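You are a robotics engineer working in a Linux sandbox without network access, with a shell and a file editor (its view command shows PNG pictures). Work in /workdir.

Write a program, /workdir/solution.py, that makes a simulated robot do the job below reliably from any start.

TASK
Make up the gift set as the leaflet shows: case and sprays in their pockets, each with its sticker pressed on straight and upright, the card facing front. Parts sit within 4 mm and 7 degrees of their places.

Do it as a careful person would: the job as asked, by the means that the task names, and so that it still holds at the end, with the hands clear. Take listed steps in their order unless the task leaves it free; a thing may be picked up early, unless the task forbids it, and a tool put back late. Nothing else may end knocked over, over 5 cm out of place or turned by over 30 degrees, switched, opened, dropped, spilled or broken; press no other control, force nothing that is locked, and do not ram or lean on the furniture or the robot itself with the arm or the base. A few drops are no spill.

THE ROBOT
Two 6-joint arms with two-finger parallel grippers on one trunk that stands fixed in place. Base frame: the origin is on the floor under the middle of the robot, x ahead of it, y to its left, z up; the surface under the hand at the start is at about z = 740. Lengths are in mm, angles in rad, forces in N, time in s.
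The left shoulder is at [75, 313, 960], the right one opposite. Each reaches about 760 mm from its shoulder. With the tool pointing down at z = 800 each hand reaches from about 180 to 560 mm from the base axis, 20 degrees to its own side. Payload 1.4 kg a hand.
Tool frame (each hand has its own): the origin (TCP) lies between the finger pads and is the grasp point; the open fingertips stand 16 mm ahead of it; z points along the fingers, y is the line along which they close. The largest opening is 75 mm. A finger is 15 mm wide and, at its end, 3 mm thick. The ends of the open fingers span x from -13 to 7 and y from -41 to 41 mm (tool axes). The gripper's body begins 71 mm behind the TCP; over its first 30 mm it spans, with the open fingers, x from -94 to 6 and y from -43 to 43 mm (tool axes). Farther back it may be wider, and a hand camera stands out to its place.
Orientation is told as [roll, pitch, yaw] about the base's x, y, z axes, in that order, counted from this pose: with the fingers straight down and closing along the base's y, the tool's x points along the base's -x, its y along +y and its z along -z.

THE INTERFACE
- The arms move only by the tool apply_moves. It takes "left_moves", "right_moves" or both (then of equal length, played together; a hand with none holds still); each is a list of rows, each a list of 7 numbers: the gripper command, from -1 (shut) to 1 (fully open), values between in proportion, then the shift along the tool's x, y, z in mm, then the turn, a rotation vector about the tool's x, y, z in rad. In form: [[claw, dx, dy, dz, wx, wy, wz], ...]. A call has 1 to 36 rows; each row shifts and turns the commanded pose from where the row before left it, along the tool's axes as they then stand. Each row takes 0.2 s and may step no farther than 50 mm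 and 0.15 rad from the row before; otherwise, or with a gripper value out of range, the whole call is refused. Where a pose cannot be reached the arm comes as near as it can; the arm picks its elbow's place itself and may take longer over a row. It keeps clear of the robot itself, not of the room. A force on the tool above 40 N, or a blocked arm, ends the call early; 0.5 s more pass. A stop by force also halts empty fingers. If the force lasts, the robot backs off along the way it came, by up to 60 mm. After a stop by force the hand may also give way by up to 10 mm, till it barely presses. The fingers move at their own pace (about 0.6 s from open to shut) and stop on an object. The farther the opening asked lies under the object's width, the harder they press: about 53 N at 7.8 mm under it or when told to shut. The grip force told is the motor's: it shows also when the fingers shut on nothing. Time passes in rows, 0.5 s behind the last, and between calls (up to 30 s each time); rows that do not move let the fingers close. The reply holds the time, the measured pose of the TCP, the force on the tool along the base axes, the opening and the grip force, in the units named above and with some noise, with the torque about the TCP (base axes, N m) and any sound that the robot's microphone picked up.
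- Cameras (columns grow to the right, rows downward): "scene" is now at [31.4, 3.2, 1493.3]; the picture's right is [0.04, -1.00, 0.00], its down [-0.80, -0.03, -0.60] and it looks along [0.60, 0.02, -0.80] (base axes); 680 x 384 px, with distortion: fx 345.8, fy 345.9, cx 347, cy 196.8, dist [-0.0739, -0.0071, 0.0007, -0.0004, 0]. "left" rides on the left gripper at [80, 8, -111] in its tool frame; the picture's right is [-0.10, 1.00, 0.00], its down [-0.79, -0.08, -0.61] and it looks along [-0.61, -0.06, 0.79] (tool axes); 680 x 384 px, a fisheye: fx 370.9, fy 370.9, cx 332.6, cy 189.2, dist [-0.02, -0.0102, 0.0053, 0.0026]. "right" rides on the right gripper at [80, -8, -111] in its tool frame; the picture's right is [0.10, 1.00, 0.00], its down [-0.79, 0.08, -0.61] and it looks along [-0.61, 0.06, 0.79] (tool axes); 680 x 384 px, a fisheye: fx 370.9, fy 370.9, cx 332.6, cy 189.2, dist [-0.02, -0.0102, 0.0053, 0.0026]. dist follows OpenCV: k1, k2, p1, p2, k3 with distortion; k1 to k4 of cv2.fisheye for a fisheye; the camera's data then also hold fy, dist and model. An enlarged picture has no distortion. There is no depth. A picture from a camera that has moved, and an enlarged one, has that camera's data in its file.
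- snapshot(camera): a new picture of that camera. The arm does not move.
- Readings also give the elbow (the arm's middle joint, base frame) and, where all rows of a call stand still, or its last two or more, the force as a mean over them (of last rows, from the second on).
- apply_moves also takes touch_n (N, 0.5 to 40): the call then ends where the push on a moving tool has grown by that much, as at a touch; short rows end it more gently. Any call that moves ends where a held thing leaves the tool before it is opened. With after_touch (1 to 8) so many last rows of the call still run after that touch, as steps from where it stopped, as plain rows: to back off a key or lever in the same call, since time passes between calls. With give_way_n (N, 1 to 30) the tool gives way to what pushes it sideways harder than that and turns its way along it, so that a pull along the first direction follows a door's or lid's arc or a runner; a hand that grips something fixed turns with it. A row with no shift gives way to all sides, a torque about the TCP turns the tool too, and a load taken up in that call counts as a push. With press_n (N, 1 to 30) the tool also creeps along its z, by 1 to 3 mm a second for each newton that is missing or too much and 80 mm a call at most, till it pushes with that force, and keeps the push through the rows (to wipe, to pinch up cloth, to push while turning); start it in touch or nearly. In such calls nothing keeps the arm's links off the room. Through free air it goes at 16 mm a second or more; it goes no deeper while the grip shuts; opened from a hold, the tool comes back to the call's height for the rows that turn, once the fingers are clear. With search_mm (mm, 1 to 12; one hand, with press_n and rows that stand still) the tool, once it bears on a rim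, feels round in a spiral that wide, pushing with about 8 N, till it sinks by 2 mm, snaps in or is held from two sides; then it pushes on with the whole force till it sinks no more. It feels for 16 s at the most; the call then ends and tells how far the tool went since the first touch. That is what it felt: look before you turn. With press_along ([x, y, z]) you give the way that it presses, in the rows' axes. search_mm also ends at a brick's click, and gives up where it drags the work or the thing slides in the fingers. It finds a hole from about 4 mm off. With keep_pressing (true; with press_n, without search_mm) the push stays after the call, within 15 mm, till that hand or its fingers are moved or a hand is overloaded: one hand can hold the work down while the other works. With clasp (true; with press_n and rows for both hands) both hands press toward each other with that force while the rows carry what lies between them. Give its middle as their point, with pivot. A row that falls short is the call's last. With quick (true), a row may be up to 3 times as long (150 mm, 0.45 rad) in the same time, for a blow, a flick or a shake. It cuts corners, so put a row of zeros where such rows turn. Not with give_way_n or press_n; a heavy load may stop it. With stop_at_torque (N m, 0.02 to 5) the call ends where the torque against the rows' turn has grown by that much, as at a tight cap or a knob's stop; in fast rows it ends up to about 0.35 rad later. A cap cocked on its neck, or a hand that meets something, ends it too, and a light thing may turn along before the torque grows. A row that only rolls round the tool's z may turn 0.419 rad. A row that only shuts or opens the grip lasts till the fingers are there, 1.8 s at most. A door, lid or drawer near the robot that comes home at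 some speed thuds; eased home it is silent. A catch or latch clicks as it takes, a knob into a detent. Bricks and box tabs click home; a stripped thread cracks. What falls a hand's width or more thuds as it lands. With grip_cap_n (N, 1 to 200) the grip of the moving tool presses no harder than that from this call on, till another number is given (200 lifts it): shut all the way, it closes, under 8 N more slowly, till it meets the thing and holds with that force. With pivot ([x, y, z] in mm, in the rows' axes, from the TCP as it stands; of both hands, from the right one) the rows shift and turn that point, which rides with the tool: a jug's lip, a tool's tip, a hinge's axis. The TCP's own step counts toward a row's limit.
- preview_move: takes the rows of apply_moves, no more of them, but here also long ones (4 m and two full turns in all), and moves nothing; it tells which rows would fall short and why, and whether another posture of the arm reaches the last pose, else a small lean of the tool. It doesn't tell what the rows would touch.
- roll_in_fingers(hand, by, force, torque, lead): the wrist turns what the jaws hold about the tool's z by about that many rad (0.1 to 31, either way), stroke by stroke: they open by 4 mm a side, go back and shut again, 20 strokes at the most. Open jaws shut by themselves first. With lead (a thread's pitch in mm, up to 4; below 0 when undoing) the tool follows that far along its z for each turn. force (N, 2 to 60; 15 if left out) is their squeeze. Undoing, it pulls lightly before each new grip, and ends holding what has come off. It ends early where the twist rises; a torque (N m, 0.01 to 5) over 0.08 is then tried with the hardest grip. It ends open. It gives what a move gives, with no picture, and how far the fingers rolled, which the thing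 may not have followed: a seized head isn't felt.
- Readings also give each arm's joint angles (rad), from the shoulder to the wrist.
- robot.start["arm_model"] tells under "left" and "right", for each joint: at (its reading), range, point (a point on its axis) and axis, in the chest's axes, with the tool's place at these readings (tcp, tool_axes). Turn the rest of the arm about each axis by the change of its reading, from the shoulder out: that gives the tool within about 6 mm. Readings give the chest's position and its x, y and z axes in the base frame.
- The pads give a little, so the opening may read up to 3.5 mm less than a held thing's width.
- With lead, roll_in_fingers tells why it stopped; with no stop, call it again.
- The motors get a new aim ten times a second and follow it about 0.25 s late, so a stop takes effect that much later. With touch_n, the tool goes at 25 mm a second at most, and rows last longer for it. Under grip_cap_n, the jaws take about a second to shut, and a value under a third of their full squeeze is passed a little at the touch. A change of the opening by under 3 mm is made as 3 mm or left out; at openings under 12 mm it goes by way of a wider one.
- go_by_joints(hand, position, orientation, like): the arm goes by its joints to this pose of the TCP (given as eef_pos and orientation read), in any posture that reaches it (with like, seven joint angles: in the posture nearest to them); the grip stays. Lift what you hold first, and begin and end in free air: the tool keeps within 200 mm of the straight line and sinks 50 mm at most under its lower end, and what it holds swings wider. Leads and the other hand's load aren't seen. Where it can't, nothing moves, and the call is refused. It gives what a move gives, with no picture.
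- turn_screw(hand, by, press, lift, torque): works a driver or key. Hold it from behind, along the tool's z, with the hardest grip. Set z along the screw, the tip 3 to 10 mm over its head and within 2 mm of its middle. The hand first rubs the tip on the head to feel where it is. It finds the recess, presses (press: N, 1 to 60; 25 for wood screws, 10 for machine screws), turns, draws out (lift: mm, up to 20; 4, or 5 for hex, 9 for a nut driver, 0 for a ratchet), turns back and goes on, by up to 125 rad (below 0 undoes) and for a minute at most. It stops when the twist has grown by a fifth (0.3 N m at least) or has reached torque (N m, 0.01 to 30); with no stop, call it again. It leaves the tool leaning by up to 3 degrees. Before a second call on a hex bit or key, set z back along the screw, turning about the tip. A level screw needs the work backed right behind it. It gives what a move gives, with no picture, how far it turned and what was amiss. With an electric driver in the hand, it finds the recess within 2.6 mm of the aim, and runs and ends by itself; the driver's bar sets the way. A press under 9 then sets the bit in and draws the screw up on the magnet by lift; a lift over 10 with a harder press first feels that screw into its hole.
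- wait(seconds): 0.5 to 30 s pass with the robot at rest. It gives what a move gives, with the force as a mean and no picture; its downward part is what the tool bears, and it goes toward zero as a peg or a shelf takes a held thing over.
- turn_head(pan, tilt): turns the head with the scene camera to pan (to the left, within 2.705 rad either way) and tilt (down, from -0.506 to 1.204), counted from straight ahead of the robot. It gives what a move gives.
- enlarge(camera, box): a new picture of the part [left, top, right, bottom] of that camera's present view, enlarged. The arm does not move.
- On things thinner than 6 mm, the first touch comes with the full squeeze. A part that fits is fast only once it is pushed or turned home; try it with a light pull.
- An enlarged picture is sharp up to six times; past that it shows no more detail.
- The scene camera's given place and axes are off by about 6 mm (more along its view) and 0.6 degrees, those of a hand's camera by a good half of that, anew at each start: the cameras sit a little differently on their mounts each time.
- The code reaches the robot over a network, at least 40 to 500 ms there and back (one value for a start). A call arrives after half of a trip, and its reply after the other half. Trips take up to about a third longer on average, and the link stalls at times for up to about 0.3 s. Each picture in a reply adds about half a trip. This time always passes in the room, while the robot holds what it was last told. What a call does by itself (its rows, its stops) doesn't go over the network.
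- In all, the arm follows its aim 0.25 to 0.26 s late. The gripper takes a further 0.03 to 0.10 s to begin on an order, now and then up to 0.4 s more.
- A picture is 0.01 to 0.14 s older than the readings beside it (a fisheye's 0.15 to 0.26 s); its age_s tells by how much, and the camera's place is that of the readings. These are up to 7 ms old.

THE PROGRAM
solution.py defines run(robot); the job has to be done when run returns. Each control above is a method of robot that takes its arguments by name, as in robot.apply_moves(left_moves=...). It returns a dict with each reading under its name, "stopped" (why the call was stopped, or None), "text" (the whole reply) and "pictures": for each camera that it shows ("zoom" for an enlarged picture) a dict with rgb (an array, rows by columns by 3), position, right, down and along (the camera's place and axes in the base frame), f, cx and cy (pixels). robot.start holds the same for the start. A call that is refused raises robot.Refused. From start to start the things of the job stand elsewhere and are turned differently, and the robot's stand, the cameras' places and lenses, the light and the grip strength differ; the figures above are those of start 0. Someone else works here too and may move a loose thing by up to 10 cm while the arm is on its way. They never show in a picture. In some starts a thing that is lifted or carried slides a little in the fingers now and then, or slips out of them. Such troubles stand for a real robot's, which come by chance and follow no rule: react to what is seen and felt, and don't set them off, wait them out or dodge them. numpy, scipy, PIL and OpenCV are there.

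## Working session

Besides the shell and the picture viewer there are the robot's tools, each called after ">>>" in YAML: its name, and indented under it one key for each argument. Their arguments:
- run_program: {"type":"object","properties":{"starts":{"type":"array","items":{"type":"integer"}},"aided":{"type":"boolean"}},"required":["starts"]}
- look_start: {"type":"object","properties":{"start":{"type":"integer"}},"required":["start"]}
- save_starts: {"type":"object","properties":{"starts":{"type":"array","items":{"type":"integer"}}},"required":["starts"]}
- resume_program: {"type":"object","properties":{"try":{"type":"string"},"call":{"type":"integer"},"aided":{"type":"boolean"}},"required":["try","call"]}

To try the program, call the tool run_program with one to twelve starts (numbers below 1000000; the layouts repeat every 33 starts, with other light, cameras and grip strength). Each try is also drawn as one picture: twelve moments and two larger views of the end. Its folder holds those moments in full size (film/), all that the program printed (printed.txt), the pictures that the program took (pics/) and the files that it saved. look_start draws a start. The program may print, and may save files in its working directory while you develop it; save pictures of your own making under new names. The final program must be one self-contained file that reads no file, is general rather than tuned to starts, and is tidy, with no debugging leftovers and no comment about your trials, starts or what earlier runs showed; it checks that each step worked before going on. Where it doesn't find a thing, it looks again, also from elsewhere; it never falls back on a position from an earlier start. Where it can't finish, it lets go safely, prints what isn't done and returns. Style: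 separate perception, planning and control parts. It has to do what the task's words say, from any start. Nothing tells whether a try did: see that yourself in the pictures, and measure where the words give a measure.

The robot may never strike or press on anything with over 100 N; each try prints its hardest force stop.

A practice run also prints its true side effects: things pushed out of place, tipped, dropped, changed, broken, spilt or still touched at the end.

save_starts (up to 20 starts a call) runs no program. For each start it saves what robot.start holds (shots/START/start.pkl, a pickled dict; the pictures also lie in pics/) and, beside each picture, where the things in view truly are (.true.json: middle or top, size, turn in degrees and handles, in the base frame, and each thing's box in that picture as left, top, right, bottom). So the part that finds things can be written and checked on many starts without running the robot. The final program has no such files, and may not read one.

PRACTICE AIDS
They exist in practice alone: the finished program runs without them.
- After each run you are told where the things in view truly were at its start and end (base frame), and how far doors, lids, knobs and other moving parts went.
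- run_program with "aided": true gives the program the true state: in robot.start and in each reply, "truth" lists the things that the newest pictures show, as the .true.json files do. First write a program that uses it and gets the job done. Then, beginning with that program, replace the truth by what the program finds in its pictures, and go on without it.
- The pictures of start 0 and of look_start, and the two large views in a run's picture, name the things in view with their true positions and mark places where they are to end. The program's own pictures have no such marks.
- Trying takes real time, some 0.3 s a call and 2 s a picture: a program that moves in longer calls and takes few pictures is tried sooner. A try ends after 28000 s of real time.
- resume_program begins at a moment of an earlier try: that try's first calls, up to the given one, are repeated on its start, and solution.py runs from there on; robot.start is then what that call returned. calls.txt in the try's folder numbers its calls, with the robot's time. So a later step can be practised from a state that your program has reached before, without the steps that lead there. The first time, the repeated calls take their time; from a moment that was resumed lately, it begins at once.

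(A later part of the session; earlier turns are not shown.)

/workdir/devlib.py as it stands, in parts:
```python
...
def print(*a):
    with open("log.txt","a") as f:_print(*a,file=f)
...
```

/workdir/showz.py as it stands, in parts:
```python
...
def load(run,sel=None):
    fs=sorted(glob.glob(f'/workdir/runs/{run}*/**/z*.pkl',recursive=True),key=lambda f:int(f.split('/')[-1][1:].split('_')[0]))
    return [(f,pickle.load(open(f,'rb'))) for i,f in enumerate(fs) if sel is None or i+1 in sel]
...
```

```bash
cd /workdir; cat src/75_sticker.py src/78_card.py; cat dev.py exp.py; cat lg.sh slog.sh
```

```text
class StickerStep:
    """Peels a sticker and lays it on its part with the right hand, pins it with the left, and presses it on."""

    def __init__(self, workplace, sticker):
        self.workplace, self.sticker, self.scene = workplace, sticker, workplace.scene
        self.arm, self.helper = workplace.right, workplace.left
        self.length = sticker.size[0]
        self.held = self.goal = self.pin = None

    def do(self):
        attempt(self.fetch, self.recover, 3)
        attempt(self.line_up, self.lift, 3)
        self.release()
        attempt(self.press, self.workplace.draw_back, 2)
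        self.check()

    def fetch(self):
        self.workplace.survey()
        self.workplace.search(partial(self.scene.search_sticker, self.sticker), self.sticker.name, [(30, -260), (30, -360)])
        self.plan()
        self.peel()
        self.bring()

    def plan(self):
        part = self.sticker.part
        if not self.scene.confirm_seated(part):
            raise Trouble(f"the {part.name} is not in its pocket")
        self.goal = self.scene.sticker_place(self.sticker)
        self.held = inverse(pinch_pose(X * (BITE - self.length / 2), 0.0))
        obstacles = Obstacles(self.scene, part).with_hand(self.goal @ laying_pose(self.sticker, self.held), 10)
        self.pin = plan_press(self.helper, [self.pinning_spot()], obstacles)[1]
        if self.pin is None:
            raise Trouble(f"the left hand does not reach the {part.name}")

    def hovering(self, height):
        return self.goal @ offered_pose(self.sticker, height) @ inverse(self.held)

    def pinning_spot(self):
        return transform(self.goal, pinning_spot(self.sticker))

    def peel(self):
        """Pinches the end that stands out over the peel block, and lifts the sticker off."""
        place, camera = self.scene.places[self.sticker.name], self.workplace.cameras[self.arm]
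        path = [place @ pose for pose in peeling_path(self.sticker)]
        self.workplace.travel(self.arm, shifted(path[0], [-45, 0, 25]))
        self.arm.grip(20)
        for pose in (shifted(path[0], [-22, 0, 2]), shifted(path[0], [-8, 0, 0]), path[0]):
            view = camera.look(transform(place, self.sticker.pieces[0].corners), 15)
            if not camera.fit_landmark(view, self.sticker.pieces, place):
                raise Trouble(f"the {self.sticker.name} is no longer where it was")
            self.arm.move(pose, 7.0)
        self.arm.settle(path[0], (1.5, 1.5, 1.5), 4)
        self.arm.grip(0)
        tip = transform(inverse(place) @ self.arm.pose, Z * TIP)
        self.held = inverse(pinch_pose([*tip[:2], 0], 0.0))
        self.arm.move(path[-1], 4.0, by_way_of=path[1:-1])

    def bring(self):
        """Holds the sticker above its place, with the left hand's camera on it."""
        self.workplace.travel(self.arm, self.hovering(30), load=transform(self.held, self.sticker.pieces[0].corners), speed=20.0)
        self.workplace.sight_box(self.arm)
        self.workplace.travel(self.helper, shifted(self.pin, self.pinning_spot() - X * 12) @ make_pose([-8, 0, -80]))
        self.helper.grip(0)
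        self.workplace.sight_box(self.helper)
        self.look_at_load()

    def recover(self):
        self.workplace.draw_back()

    def fit(self, pose, hinge):
        """The sticker's pose as the head and the left hand see it. It may slope otherwise about a hinge."""
        corners = transform(pose, self.sticker.pieces[0].corners)
        views = [self.workplace.look(camera, corners) for camera in (self.workplace.head, self.workplace.cameras[self.helper])]
        for spread in (1.0, 3.0):
            freedom = [*freedom_of((2 * spread, 2 * spread, 1), (1, 0, 3 * spread), pose[:3, :3]),
                       turn_about(pose[:3, 1] * rad(3 * spread), hinge, pose[:3, 3])]
            fit = fit_outline(views, self.sticker.pieces, pose, freedom, 1.0)
            if trusted(fit, 0.5):
                return fit.pose
        raise Trouble(f"the {self.sticker.name} is not seen in the fingers")

    def look_at_load(self):
        """Finds how the sticker stands in the fingers."""
        found = self.fit(self.arm.pose @ self.held, transform(self.arm.pose, Z * TIP))
        self.held = inverse(self.arm.pose) @ found

    def line_up(self):
        """Rests the sticker's far end on its part, and slides it right there."""
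        for height in (12, 4):
            self.arm.move(self.hovering(height), 6.0)
            self.look_at_load()
        aim = self.goal @ laying_pose(self.sticker, self.held)
        laid = self.goal @ offered_pose(self.sticker, 0, LAID_SLOPE)
        self.arm.move(aim, 3.0)
        for tolerance in (1.0, 1.2, 1.4, 1.7, 2.0, 2.5):
            self.arm.settle(aim, (0.7, 0.7, 1.5), 4)
            off = difference(self.fit(laid, transform(self.goal, X * self.length / 2)), laid) * [1, 1, 0, 0, 0, 1]
            if norm(off[:2]) < tolerance and abs(off[5]) < rad(2 * tolerance):
                return
            here = make_pose([*self.arm.pose[:2, 3], aim[2, 3]], self.arm.pose[:3, :3])
            aim = displaced(shifted(here, -off[:3]), -turn_about(off[3:], laid[:3, 3], here[:3, 3]))
        raise Trouble(f"the {self.sticker.name} does not come to its place")

    def lift(self):
        self.arm.move(shifted(self.arm.pose, Z * 15), 3.0)

    def dab(self, arm, tool, point):
        """Presses on a point, and stays there. Returns whether the fingers met it."""
        height = max(arm.pose[2, 3], tool[2, 3] + point[2] + 7)
        way = [make_pose([*pose[:2, 3], height], tool[:3, :3]) for pose in (arm.pose, shifted(tool, point))]
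        arm.push(shifted(tool, point - Z), -Z * PRESSING_FORCE, way)
        return arm.miss(shifted(tool, point), (7.0, 7.0, 5.0), 4.0) < 1

    def release(self):
        """Pins the sticker's far end down and draws the right fingers off it."""
        spot = self.pinning_spot()
        self.helper.move(shifted(self.pin, spot + Z * 12), 10.0)
        self.helper.settle(shifted(self.pin, spot + Z * 12), (2.0, 2.0, 4.0), 3)
        self.dab(self.helper, self.pin, spot)
        self.arm.grip(6)
        tip = transform(inverse(self.goal) @ self.arm.pose, Z * TIP)
        self.arm.move(self.goal @ pinch_pose(tip + [-30, 0, 2]), 3.0)
        clear = self.goal @ pinch_pose(tip + [-42, -45, 12])
        self.arm.move(self.scene.box @ pinch_pose([-80, -230, 100], rad(45)), 20.0, by_way_of=[clear])
        self.helper.move(shifted(self.helper.pose, Z * 25), 7.0)

    def press(self):
        """Presses the sticker on all over, with the hand that can do it more upright."""
        spots = transform(self.goal, pressing_spots(self.sticker))
        plans = {arm: plan_press(arm, spots[[0, 1, -2, -1]], Obstacles(self.scene, self.sticker.part))
                 for arm in (self.helper, self.arm)}
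        arm = min(plans, key=lambda arm: plans[arm][0])
        tool = plans[arm][1]
        self.workplace.rest(self.workplace.other(arm))
        self.workplace.travel(arm, shifted(tool, spots[0] + Z * 45))
        self.workplace.sight_box(arm)
        arm.grip(0)
        arm.move(shifted(tool, spots[0] + Z * 8))
        missed = sum(not (self.dab(arm, tool, spot) or self.dab(arm, tool, spot)) for spot in spots)
        arm.move(shifted(arm.pose, Z * 30), 8.0)
        if missed > 1:
            raise Trouble(f"the {self.sticker.name} is not pressed on all over")

    def check(self):
        self.workplace.survey()
        off = None
        if self.scene.confirm_seated(self.sticker.part):
            view = self.workplace.head.look(transform(self.goal, self.sticker.pieces[0].corners), 20)
            off = self.scene.fit_laid_sticker(self.sticker, [view])
        if off is None or norm(off[:2]) > 4 or abs(off[5]) > rad(7):
            raise Trouble(f"the {self.sticker.name} is not straight on the {self.sticker.part.name}")


class CardStep:
    """Takes the card out of its stand with the left hand, and sets it into the slot of the box."""

    def __init__(self, workplace):
        self.workplace, self.scene, self.arm = workplace, workplace.scene, workplace.left
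        self.camera = workplace.cameras[self.arm]
        self.held = None

    def do(self):
        attempt(self.fetch, self.let_go, 3)
        attempt(self.insert, self.lift, 4)
        self.let_go()
        self.check()

    def fetch(self):
        self.workplace.survey()
        self.workplace.search(self.scene.search_card, "card", [(30, 290), (30, 200)])
        grasp, tool = plan_card(self.arm, self.scene)
        self.workplace.watch_from_side()
        self.approach(tool)
        self.draw_out(tool)
        self.take_up(tool)
        self.held = inverse(grasp)
        self.look_at_load([self.workplace.head])

    def approach(self, tool):
        """Brings the open fingers around the card's top edge."""
        self.workplace.travel(self.arm, shifted(tool, Z * 42))
        self.arm.grip(48)
        for height in (24, -3, 0):
            view = self.workplace.look(self.camera, transform(self.scene.card, CARD_TOP), 30)
            self.camera.fit_landmark(view, CARD_PIECES, self.scene.card)
            self.arm.move(shifted(tool, Z * height), 6.0)
        if not self.arm.settle(tool, (2.5, 4.0, 2.0), 3) and self.arm.miss(tool, (4.0, 6.0, 3.0), 3.0) > 1:
            raise Trouble("the fingers do not get around the card")

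    def draw_out(self, tool):
        """Lifts the card in a light grip, keeping it upright so that it does not jam in the stand."""
        self.arm.grip(0, 12.0)
        swinging = False
        for _ in range(36):
            gap = self.arm.gap
            if gap < 2.5:
                break
            try:
                self.arm.nudge([0, 0, 0] if swinging else [*np.clip(0.5 * difference(tool, self.arm.pose)[:2], -2.5, 2.5), 2.5])
                swinging = self.arm.gap < gap - 1.0
            except Trouble:
                swinging = True
        else:
            raise Trouble("the card does not come out of its stand")

    def take_up(self, tool):
        """Stands the card on top of its stand, takes a deeper bite and lifts it."""
        standing = shifted(tool, Z * (BAR_TOP_Z - BAR_FLOOR_Z))
        self.arm.move(standing, 3.0)
        self.arm.grip(6)
        self.arm.move(shifted(standing, Z * (FIRST_BITE - FULL_BITE)), 3.0)
        self.arm.grip(0)
        self.arm.move(shifted(standing, [-15, 0, 20]), 5.0)

    def look_at_load(self, cameras):
        """Finds how the card hangs in the fingers."""
        pose, tip = self.arm.pose @ self.held, transform(self.arm.pose, Z * TIP)
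        views = [self.workplace.look(camera, transform(pose, CARD_PIECES[0].corners), 20) for camera in cameras]
        for spread in (1.0, 3.0):
            freedom = [*freedom_of(np.array([1.5, 2, 2]) * spread, (0, 0, spread), pose[:3, :3]),
                       *(turn_about(axis * rad(spread), tip, pose[:3, 3]) for axis in pose[:3, :2].T)]
            fit = fit_outline(views, CARD_PIECES, pose, freedom)
            if trusted(fit, 0.5):
                self.held = inverse(self.arm.pose) @ fit.pose
                return
        raise Trouble("the card is not seen in the fingers")

    def tool_for(self, height):
        """The tool's pose with the card's lower edge so high above the top of the box."""
        return shifted(self.scene.slot(), Z * (SLOT_DEPTH + height)) @ inverse(self.held)

    def insert(self):
        self.scene.card = None
        load = transform(self.held, fill([CARD_PIECES[0].corners]))
        self.workplace.travel(self.arm, self.tool_for(28), load=load, speed=15.0)
        cameras = [self.workplace.head, self.workplace.cameras[self.workplace.right]]
        for height in (12, 5, 4):
            self.look_at_load(cameras)
            self.arm.move(self.tool_for(height), 5.0)
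        self.arm.settle(self.tool_for(4), (1.0, 1.0, 2.0), 5)
        for depth in (7, SLOT_DEPTH + 3):
            self.arm.move(self.tool_for(-depth), 2.5)
            if self.arm.pose[2, 3] - self.tool_for(-min(depth, SLOT_DEPTH))[2, 3] > 3.5:
                raise Trouble("the card does not go into its slot")

    def lift(self):
        self.arm.move(self.tool_for(20), 3.0)

    def let_go(self):
        self.arm.grip(34)
        self.arm.move(shifted(self.arm.pose, Z * 35), 6.0)

    def check(self):
        self.scene.card = self.scene.slot()
        self.workplace.rest(self.arm)
        corners = transform(self.scene.slot(), CARD_PIECES[0].corners)
        views = [self.workplace.look(camera, corners, 20) for camera in (self.workplace.head, self.workplace.cameras[self.workplace.right])]
        if not self.scene.card_is_in_slot(views):
            raise Trouble("the card does not sit in its slot")
# ---- dev hooks (not part of the final program)
import pickle,os,time,sys
np.set_printoptions(precision=2,suppress=True,linewidth=200)
class Dev: n=0;calls=0;t=0;robot=None;tag=''
def log(*a):
    with open('log.txt','a') as f: print('[%d %.0fs]'%(Dev.calls,Dev.t),*a,file=f)
def fmt(T): return '%s rpy%s'%(T[:3,3].round(1),np.degrees(Rotation.from_matrix(T[:3,:3]).as_euler('xyz')).round(1))
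def tw(e): return '%s %sdeg'%(e[:3].round(1),np.degrees(e[3:]).round(1))
class Spy:
    def __init__(s,r): s._r=r;s.start=r.start;s.Refused=r.Refused;Dev.robot=s;s.truth={}
    def __getattr__(s,k):
        def f(**kw):
            Dev.calls+=1;r=getattr(s._r,k)(**kw);Dev.t=r.get('time_s',Dev.t);s.last=r
            for t in r.get('truth') or []: s.truth[t['name']]=t
            if r.get('stopped'): log('STOPPED',k,r['stopped'])
            extra=[l for l in r['text'].split('\n') if not l.startswith(('left_','right_','chest','head pan','time_s')) and 'joints allow' not in l and 'times; it has' not in l and l!='taken']
            if extra: log('TEXT',extra)
            return r
        return f
_vi=View.__init__
def _view_init(s,p,pose,gains=None):
    _vi(s,p,pose,gains);Dev.n+=1;s.n=Dev.n
    cv2.imwrite('v%03d.png'%Dev.n,np.asarray(p['rgb'])[...,::-1])
    
    pickle.dump(dict(f=p['f'],cx=p['cx'],cy=p['cy'],pose=pose,gains=gains,truth=dict(Dev.robot.truth)),open('v%03d.pkl'%Dev.n,'wb'))
View.__init__=_view_init
_fo=fit_outline
def fit_outline(views,pieces,pose,freedom,spacing=2.0,floor=-np.inf):
    F=_fo(views,pieces,pose,freedom,spacing,floor);Dev.k=getattr(Dev,'k',0)+1
    if sys._getframe(2).f_code.co_name=='<genexpr>': Dev.k-=1;return F
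    log(' fit',Dev.k,sys._getframe(1).f_code.co_name,'v',[v.n for v in views],'sup %.2f seen %.2f'%(F.support,F.seen),'d',tw(difference(F.pose,pose)),'->',fmt(F.pose))
    pickle.dump(dict(views=[(v.n,v.pose,v.hidden) for v in views],pieces=[(p.corners,getattr(p.test,'__name__',''),p.solid) for p in pieces],pose=pose,freedom=freedom,spacing=spacing,floor=floor,fit=tuple(F)),open('f%03d.pkl'%Dev.k,'wb'))
    return F
class _P(pickle.Pickler):
    def persistent_id(s,o):
        for i,t in enumerate(PARTS+STICKERS):
            if o is t: return 'T:%d'%i
        return 'robot' if isinstance(o,Spy) else ('G:'+o.__name__ if (isinstance(o,type) or callable(o)) and getattr(o,'__name__',None) in globals() and globals()[o.__name__] is o and getattr(o,'__module__','')==__name__ else None)
class _U(pickle.Unpickler):
    def persistent_load(s,i): return Dev.robot if i=='robot' else (PARTS+STICKERS)[int(i[2:])] if i[0]=='T' else globals()[i[2:]]
def checkpoint(name,obj):
    _P(open('cp_%s.pkl'%name,'wb')).dump((Dev.calls,obj));log('CHECKPOINT',name,'call',Dev.calls)
def restore(run,name):
    Dev.calls,obj=_U(open('/workdir/runs/%s/cp_%s.pkl'%(run,name),'rb')).load();return obj
_move=Arm.move
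def _move2(s,pose,speed=12.0,extra=0.0,by_way_of=()):
    p0=s.pose;r=_move(s,pose,speed,extra,by_way_of);by=sys._getframe(1).f_code.co_name
    with open('moves.txt','a') as f: print(Dev.calls,s.side[0],by,'to',pose[:3,3].round(1),'len %.1f'%norm(pose[:3,3]-p0[:3,3]),'err',tw(difference(s.pose,pose)),'F',s.force,'gap',s.gap,file=f)
    return r
Arm.move=_move2

_ti=Trouble.__init__
def _t_init(s,*a): _ti(s,*a);sys._getframe(1).f_code.co_name!='do' and log('TROUBLE',*a)
Trouble.__init__=_t_init
def tpose(name):
    t=[v for k,v in Dev.robot.truth.items() if name in k]
    if not t: return np.eye(4),0
    t=t[0];return flat_pose(t['centre'],rad(t['yaw']+90))@make_pose([0,7.5*('spray' in t['name']),0]),t['tilt']
def vs(W,name,pose):
    """believed pose against truth, both in the box frame"""
    if not Dev.robot.truth: return ''
    B=tpose('gift box')[0] if any('gift box' in k for k in Dev.robot.truth) else make_pose([500,265+tpose('navy')[0][1,3],760])
    T,tilt=tpose(name);T=inverse(shifted(B,[0,0,12]))@T;P=inverse(W.scene.box)@pose
    return 'TRUE %s yaw %.0f tilt %s | believed %s'%(T[:3,3].round(1),np.degrees(yaw_of(T)),tilt,fmt(P))
def trace(cls,name,after=None):
    f=getattr(cls,name)
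    def g(s,*a,**k):
        log('>',cls.__name__,name);r=f(s,*a,**k)
        if after: log('  ',name,after(s,r))
        return r
    setattr(cls,name,g)
_key=lambda s:s.part.name.split()[0]+(' mask' if s.part is CASE else ' pocket')
trace(PartStep,'refit',lambda s,r:vs(s,_key(s),s.place))
trace(PartStep,'look_at_load',lambda s,r:vs(s,_key(s),s.arm.pose@s.held)+' held '+fmt(s.held))
trace(PartStep,'approach',lambda s,r:fmt(r.grasp)+' goal '+fmt(r.goal))
for n in('put','let_go','recover'): trace(PartStep,n)
def vsk(s,pose): return vs(s,s.sticker.name,pose)+' part '+vs(s,s.sticker.part.name.split()[0]+(' mask' if s.sticker.part is CASE else ' pocket'),s.scene.places[s.sticker.part.name]).split('|')[0]
trace(StickerStep,'fit',lambda s,r:vsk(s,r)+' goal '+fmt(inverse(s.scene.box)@s.goal))
_fls=Scene.fit_laid_sticker
def _fls2(s,st,views):
    r=_fls(s,st,views);T,tilt=tpose(st.name);P=tpose(st.part.name.split()[0]+(' mask' if st.part is CASE else ' pocket'))[0]
    log('   LAID',st.name,'off',r is not None and tw(r),'TRUE off',(inverse(P)@T)[:3,3].round(1)-[st.middle,0,st.part.size[2]/2],'yaw %.0f tilt'%np.degrees(yaw_of(inverse(P)@T)),tilt);return r
Scene.fit_laid_sticker=_fls2
for n in('plan','peel','bring','line_up','release','press','check'): trace(StickerStep,n)
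_play=Arm.play
def _play2(s,path,extra=0.0):
    j0=s.joints;_play(s,path,extra);e=difference(s.read_pose,s.chain.pose(path[-1]))
    if norm(e[:3])>20 or norm(e[3:])>.06:
        log('SHORT',s.side,tw(e),'from',j0,'to',path[-1],'got',s.joints,'rows',len(path))
Arm.play=_play2
Arm.adrift=False
_send=Arm.send
def _send2(s,commands,**o):
    _send(s,commands,**o);r=Dev.robot.last
    with open('stiff.pkl','ab') as f: pickle.dump((s.side,s.command,s.joints,r[s.side+'_ft_force'],r[s.side+'_ft_torque'],sys._getframe(3).f_code.co_name),f)
Arm.send=_send2

def tcard(s):
    t=[v for k,v in Dev.robot.truth.items() if 'card' in k]
    return 'CARD true %s yaw %s tilt %s'%(t[0]['centre'],t[0]['yaw']+90,t[0]['tilt']) if t else ''
def bcard(s,P): 
    off=s.scene.box[:3,3]-[500,round((s.scene.box[1,3]-8)/50)*50+5,772]
    return ' bel %s %s'%((transform(P,Z*61)-off).round(1),fmt(P).split('rpy')[1])
trace(CardStep,'look_at_load',lambda s,r:tcard(s)+bcard(s,s.arm.pose@s.held)+' tip in card '+str(transform(inverse(s.held),Z*TIP).round(1)))
for n in('approach','draw_out','insert','lift','let_go','check'): trace(CardStep,n)
_s=Arm.send
def _s2(s,c,**o):
    try: _s(s,c,**o)
    finally:
        S=Dev.S;names=[sys._getframe(k).f_code.co_name for k in range(1,6)]
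        if 'take_up' in names or 'draw_out' in names:
            S.workplace.head.look(transform(S.scene.card,CARD_PIECES[0].corners),50)
            off=S.scene.box[:3,3]-[500,round((S.scene.box[1,3]-8)/50)*50+5,772]
            log('NUDGE',names[0],tcard(S),'tip',(transform(s.pose,Z*TIP)-off).round(1),'Fz',s.force[2],'gap',s.gap,'el %.2f'%s.joints[2])
Arm.send=_s2
_pc=plan_card
def plan_card(a,s):
    g,t=_pc(a,s);log('PLAN',fmt(g),fmt(t));return g,t
def run(robot):
    robot=Spy(robot);st=os.getcwd().split('_start')[1].split('_')[0]
    W=restore({'5':'046_start5','10':'047_start10'}[st],'orange');S=Dev.S=CardStep(W)
    try: S.do()
    except Trouble as e: log('FAILED',e)
# lg.sh RUN pattern
grep -E "$2" runs/$1*/log.txt | sed 's/^runs\/[0-9]*_start//; s/\/log.txt//; s/  */ /g; s/\[ /[/g' | cut -c1-${3:-170}
sh lg.sh $1 "${2:-fit TRUE|PEEK|LAID|TROUBLE|FAILED|TEXT}" 250 | sed 's/believed/bel/; s/part TRUE \(\[[^]]*\]\).*goal/part \1 goal/; s/ Rtip.*//' | cut -c1-170
```

View /workdir/start0/pics/000_scene.png

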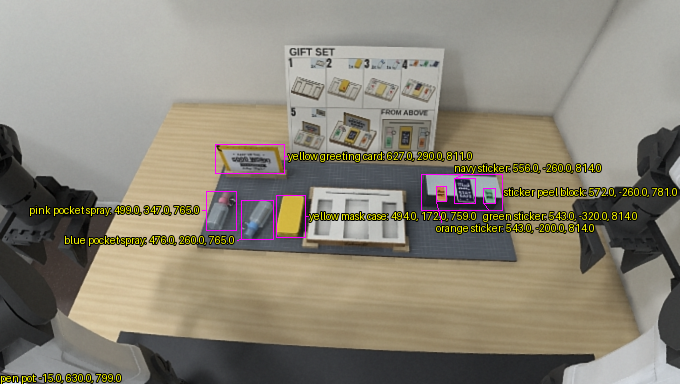

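```bash
cd /workdir; ls; ls shots | head -40; cat shots/0/pics/*scene.true.json 2>/dev/null | head -c 4000
```

```text
__pycache__
build.sh
cal.pkl
calposes.py
data.py
dev.py
devlib.py
ed.py
exp.py
explib.py
fit0.py
fr.py
gen_cal.py
home0.py
kin.py
lg.sh
mont.py
off.py
pics
plot.py
refit.py
runs
sends.py
shots
showf.py
showz.py
slog.sh
solution.py
src
start0
t1.py
t10.py
t11.py
t12.py
t13.py
t14.py
t15.py
t16.py
t17.py
t2.py
t20.py
t21.py
t22.py
t23.py
t24.py
t25.py
t26.py
t3.py
t4.py
t5.py
t6.py
t7.py
t8.py
t9.py
viz.py
0
1
10
11
12
13
14
15
16
17
18
19
2
3
4
5
6
7
8
9
{"time_s": 0.0, "things": [{"name": "yellow mask case", "centre": [494.0, 172.0, 759.0], "size": [56.0, 112.0, 22.0], "yaw": 89.0, "tilt": 0, "foot_top_z": [748.0, 770.0], "box": [276, 195, 305, 237]}, {"name": "pink pocket spray", "centre": [499.0, 347.0, 765.0], "size": [49.0, 102.0, 34.0], "yaw": -95.0, "tilt": 0, "foot_top_z": [748.0, 782.0], "box": [206, 191, 236, 230]}, {"name": "blue pocket spray", "centre": [476.0, 260.0, 765.0], "size": [49.0, 102.0, 34.0], "yaw": 73.0, "tilt": 0, "foot_top_z": [748.0, 782.0], "box": [241, 200, 273, 239]}, {"name": "navy sticker", "centre": [556.0, -260.0, 814.0], "size": [42.0, 72.0, 0.0], "yaw": -90.0, "tilt": 0, "foot_top_z": [814.0, 815.0], "box": [454, 178, 475, 203]}, {"name": "green sticker", "centre": [543.0, -320.0, 814.0], "size": [24.0, 46.0, 0.0], "yaw": -90.0, "tilt": 0, "foot_top_z": [814.0, 815.0], "box": [483, 188, 495, 203]}, {"name": "orange sticker", "centre": [543.0, -200.0, 814.0], "size": [24.0, 46.0, 0.0], "yaw": -90.0, "tilt": 0, "foot_top_z": [814.0, 815.0], "box": [436, 186, 446, 201]}, {"name": "yellow greeting card", "centre": [627.0, 290.0, 811.0], "size": [160.0, 1.0, 122.0], "yaw": -90.0, "tilt": 3, "foot_top_z": [750.0, 872.0], "box":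 [215, 144, 284, 173]}, {"name": "pen pot", "centre": [-15.0, 630.0, 799.0], "size": [80.0, 80.0, 98.0], "yaw": 180.0, "tilt": 0, "foot_top_z": [750.0, 848.0], "box": [-4, 387, 50, 407]}, {"name": "sticker peel block", "centre": [572.0, -260.0, 781.0], "size": [190.0, 66.0, 66.0], "yaw": -90.0, "tilt": 0, "foot_top_z": [748.0, 814.0], "box": [421, 174, 502, 210]}]}
```

```bash
cd /workdir; python3 - <<'E'
import json,glob,cv2,numpy as np
ims=[]
for s in range(20):
    t=json.load(open(glob.glob('shots/%d/pics/*scene.true.json'%s)[0]))['things']
    print(s,' | '.join('%s %d,%d %d'%(x['name'].split()[0][:2]+x['name'].split()[-1][:2],x['centre'][0],x['centre'][1],x['yaw']) for x in sorted(t,key=lambda x:x['name']) if any(k in x['name'] for k in('case','spray','card',' sticker'))))
    im=cv2.imread(glob.glob('shots/%d/pics/*scene.png'%s)[0])
    ims.append(im[20:200,180:500])
M=np.vstack([np.hstack(ims[i*5:i*5+5]) for i in range(4)])
cv2.imwrite('pics/a.png',M)
E
```

```text
0 blsp 476,260 73 | grst 543,-320 -90 | nast 556,-260 -90 | orst 543,-200 -90 | pisp 499,347 -95 | yeca 627,290 -90 | yeca 494,172 89
1 blsp 496,219 -86 | grst 543,-370 -90 | nast 556,-310 -90 | orst 543,-250 -90 | pisp 480,334 9 | yeca 628,240 -90 | yeca 490,142 -88
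2 blsp 496,319 -86 | grst 543,-270 -90 | nast 556,-210 -90 | orst 543,-150 -90 | pisp 517,426 -17 | yeca 628,340 -90 | yeca 490,242 -88
3 blsp 496,269 -86 | grst 543,-320 -90 | nast 556,-260 -90 | orst 543,-200 -90 | pisp 499,347 -95 | yeca 628,290 -90 | yeca 490,192 -88
4 blsp 496,269 -86 | grst 543,-320 -90 | nast 556,-260 -90 | orst 543,-200 -90 | pisp 499,347 -95 | yeca 628,290 -90 | yeca 490,192 -88
5 blsp 496,219 -86 | grst 543,-370 -90 | nast 556,-310 -90 | orst 543,-250 -90 | pisp 503,337 28 | yeca 628,240 -90 | yeca 490,142 -88
6 blsp 496,219 -86 | grst 543,-370 -90 | nast 556,-310 -90 | orst 543,-250 -90 | pisp 499,297 -95 | yeca 627,240 -90 | yeca 490,142 -88
7 blsp 496,269 -86 | grst 543,-320 -90 | nast 556,-260 -90 | orst 543,-200 -90 | pisp 499,347 -95 | yeca 628,290 -90 | yeca 490,192 -88
8 blsp 496,269 -86 | grst 543,-320 -90 | nast 556,-260 -90 | orst 543,-200 -90 | pisp 499,347 -95 | yeca 627,290 -90 | yeca 490,192 -88
9 blsp 496,269 -86 | grst 543,-320 -90 | nast 556,-260 -90 | orst 543,-200 -90 | pisp 499,347 -95 | yeca 628,290 -90 | yeca 490,192 -88
10 blsp 496,319 -86 | grst 543,-270 -90 | nast 556,-210 -90 | orst 543,-150 -90 | pisp 470,401 97 | yeca 628,340 -90 | yeca 490,242 -88
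11 blsp 496,269 -86 | grst 543,-320 -90 | nast 556,-260 -90 | orst 543,-200 -90 | pisp 499,347 -95 | yeca 628,290 -90 | yeca 490,192 -88
12 blsp 496,269 -86 | grst 543,-320 -90 | nast 556,-260 -90 | orst 543,-200 -90 | pisp 499,347 -95 | yeca 627,290 -90 | yeca 490,192 -88
13 blsp 496,269 -86 | grst 543,-320 -90 | nast 556,-260 -90 | orst 543,-200 -90 | pisp 499,347 -95 | yeca 628,290 -90 | yeca 490,192 -88
14 blsp 496,319 -86 | grst 543,-270 -90 | nast 556,-210 -90 | orst 543,-150 -90 | pisp 514,420 20 | yeca 628,340 -90 | yeca 490,242 -88
15 blsp 496,269 -86 | grst 543,-320 -90 | nast 556,-260 -90 | orst 543,-200 -90 | pisp 499,347 -95 | yeca 628,290 -90 | yeca 490,192 -88
16 blsp 496,219 -86 | grst 543,-370 -90 | nast 556,-310 -90 | orst 543,-250 -90 | pisp 499,297 -95 | yeca 628,240 -90 | yeca 490,142 -88
17 blsp 496,269 -86 | grst 543,-320 -90 | nast 556,-260 -90 | orst 543,-200 -90 | pisp 499,347 -95 | yeca 628,290 -90 | yeca 490,192 -88
18 blsp 496,269 -86 | grst 543,-320 -90 | nast 556,-260 -90 | orst 543,-200 -90 | pisp 515,381 15 | yeca 628,290 -90 | yeca 490,192 -88
19 blsp 496,319 -86 | grst 543,-270 -90 | nast 556,-210 -90 | orst 543,-150 -90 | pisp 506,426 33 | yeca 628,340 -90 | yeca 490,242 -88
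```

View /workdir/pics/a.png

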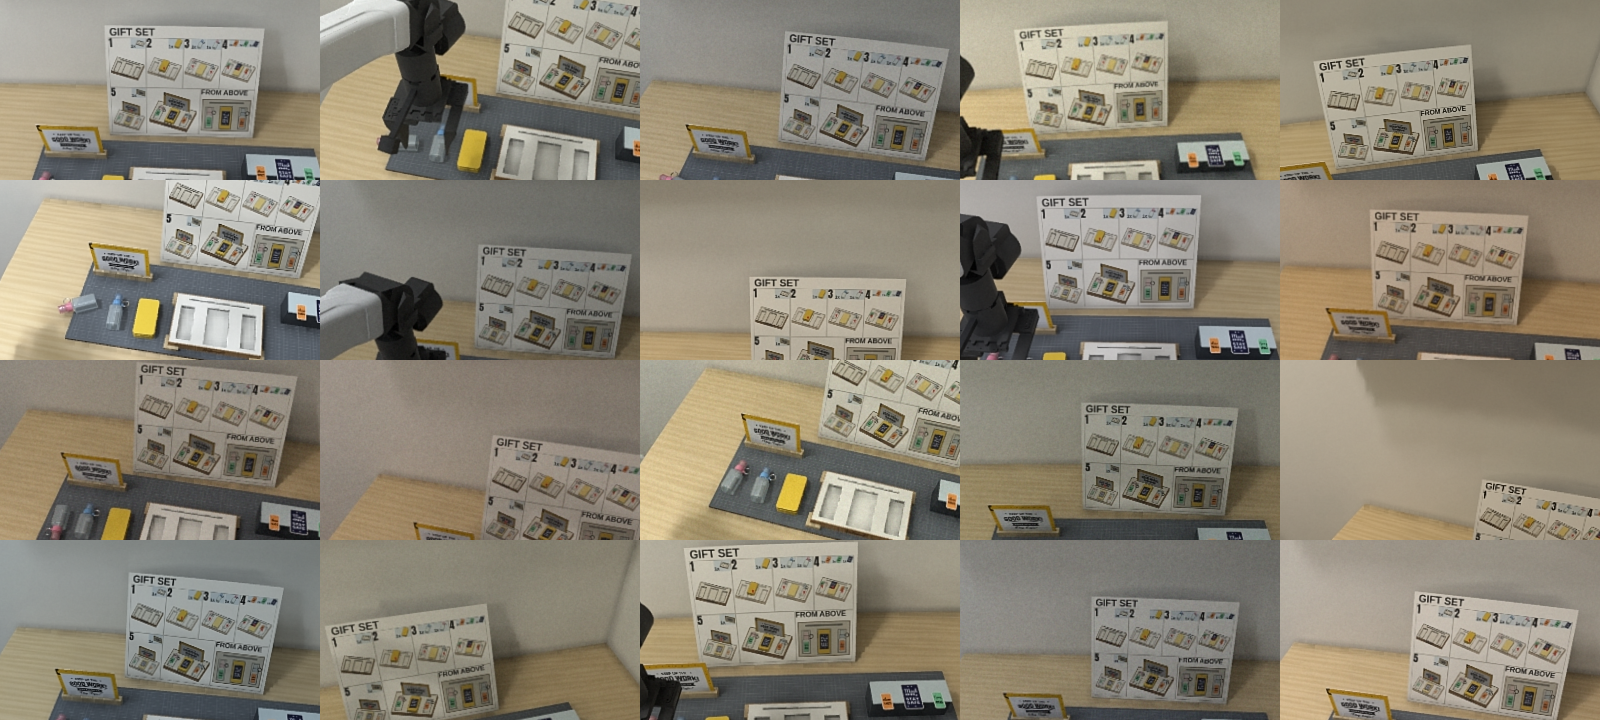

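```bash
cd /workdir; ls runs | tail -8; ls runs/052_start10 | grep -v -E '^(v|f)[0-9]' ; ls runs/052_start10/film; ls runs/001* | head -30
```

```text
045_start5
046_start5
047_start10
048_start5
049_start10
050_start10
051_start10
052_start5ls: cannot access 'runs/052_start10': No such file or directory
ls: cannot access 'runs/052_start10/film': No such file or directory
ls: cannot access 'runs/001*': No such file or directory
```

```bash
cd /workdir; ls runs | head -8; ls runs/052_start5 | grep -v -E '^(v|f)[0-9]' ; ls runs/052_start5/film; ls runs/052_start5/v*.png | tail -3
```

```text
002_start0
003_start0
004_start0
005_start0
006_start0
006_start4
006_start9
007_start4
calls.txt
film
film.png
log.txt
moves.txt
pics
printed.txt
solution.py
stiff.pkl
00_745s.png
01_745s.png
02_786s.png
03_786s.png
04_786s.png
05_786s.png
06_827s.png
07_827s.png
08_827s.png
09_827s.png
10_847s.png
11_847s.png
runs/052_start5/v036.png
runs/052_start5/v037.png
runs/052_start5/v038.png
```

View /workdir/runs/052_start5/film.png

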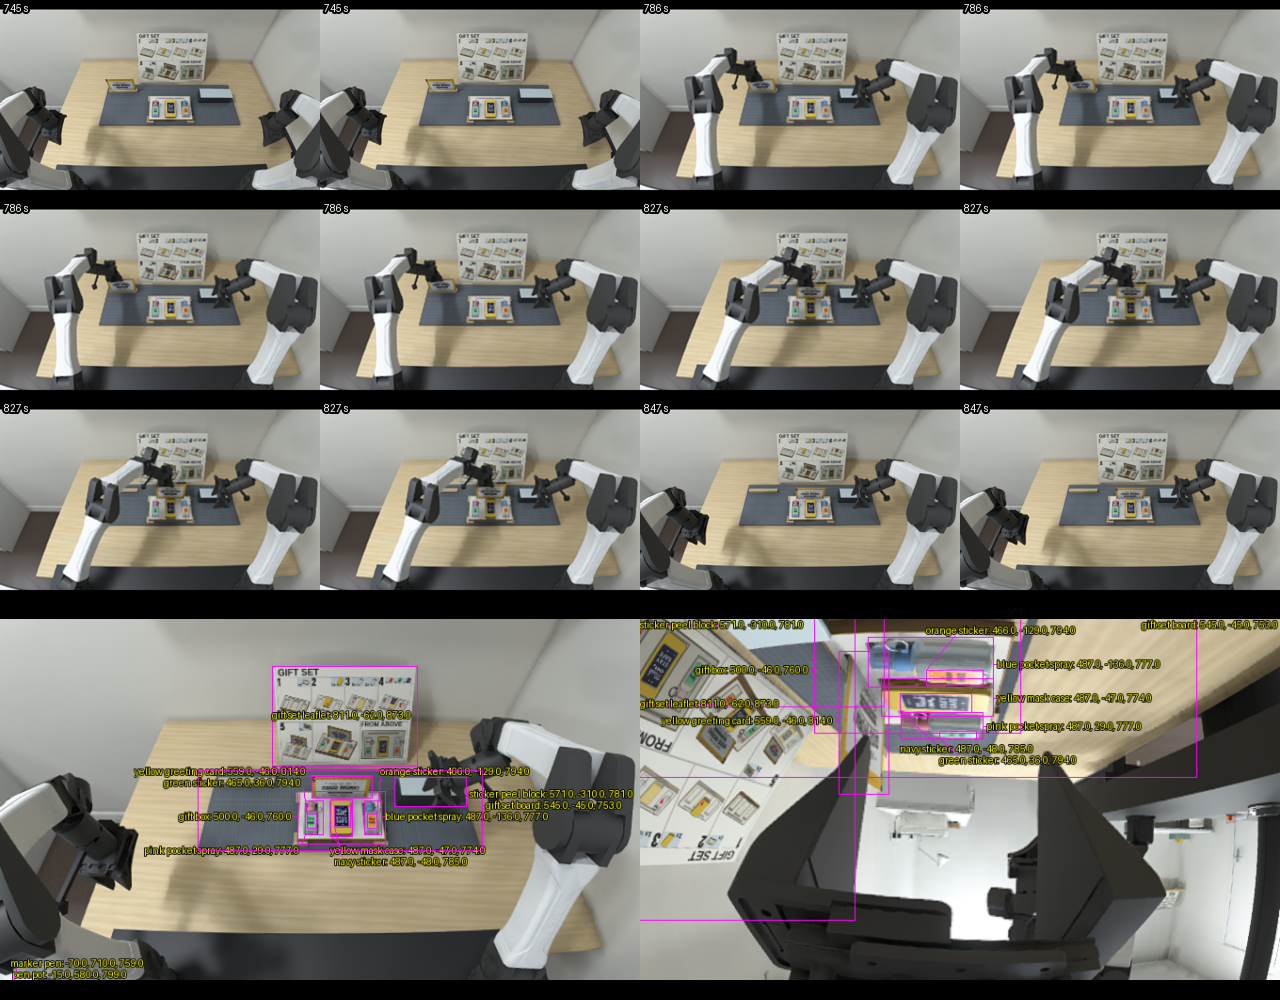

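View /workdir/runs/052_start5/v037.png

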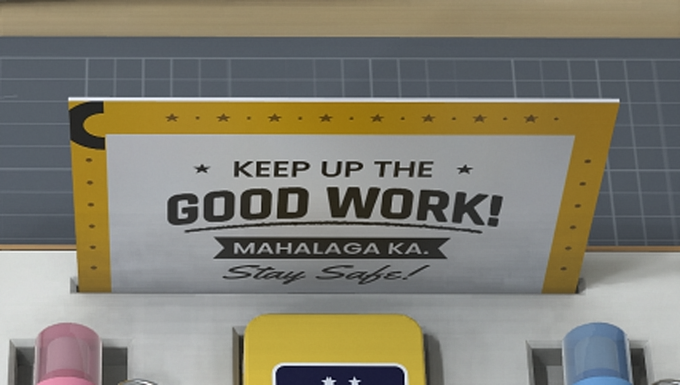

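```bash
cd /workdir; cat runs/052_start5/printed.txt | cut -c1-600 | head -20; tail -3 runs/052_start5/calls.txt | cut -c1-200; cat ed.py; nproc
```

```text
449 846.0 s apply_moves
450 846.3 s enlarge
451 846.7 s enlarge
def sub(f,*pairs):
    f='/workdir/'+f;s=open(f).read()
    for a,b in zip(pairs[::2],pairs[1::2]):
        assert s.count(a)==1,(f,a,s.count(a))
        s=s.replace(a,b)
    open(f,'w').write(s)
def between(f,a,b,new):
    f='/workdir/'+f;s=open(f).read();assert s.count(a)==1,(f,a,s.count(a));i=s.index(a);j=s.index(b,i+1) if b else len(s)
    open(f,'w').write(s[:i]+new+s[j:])
2
```

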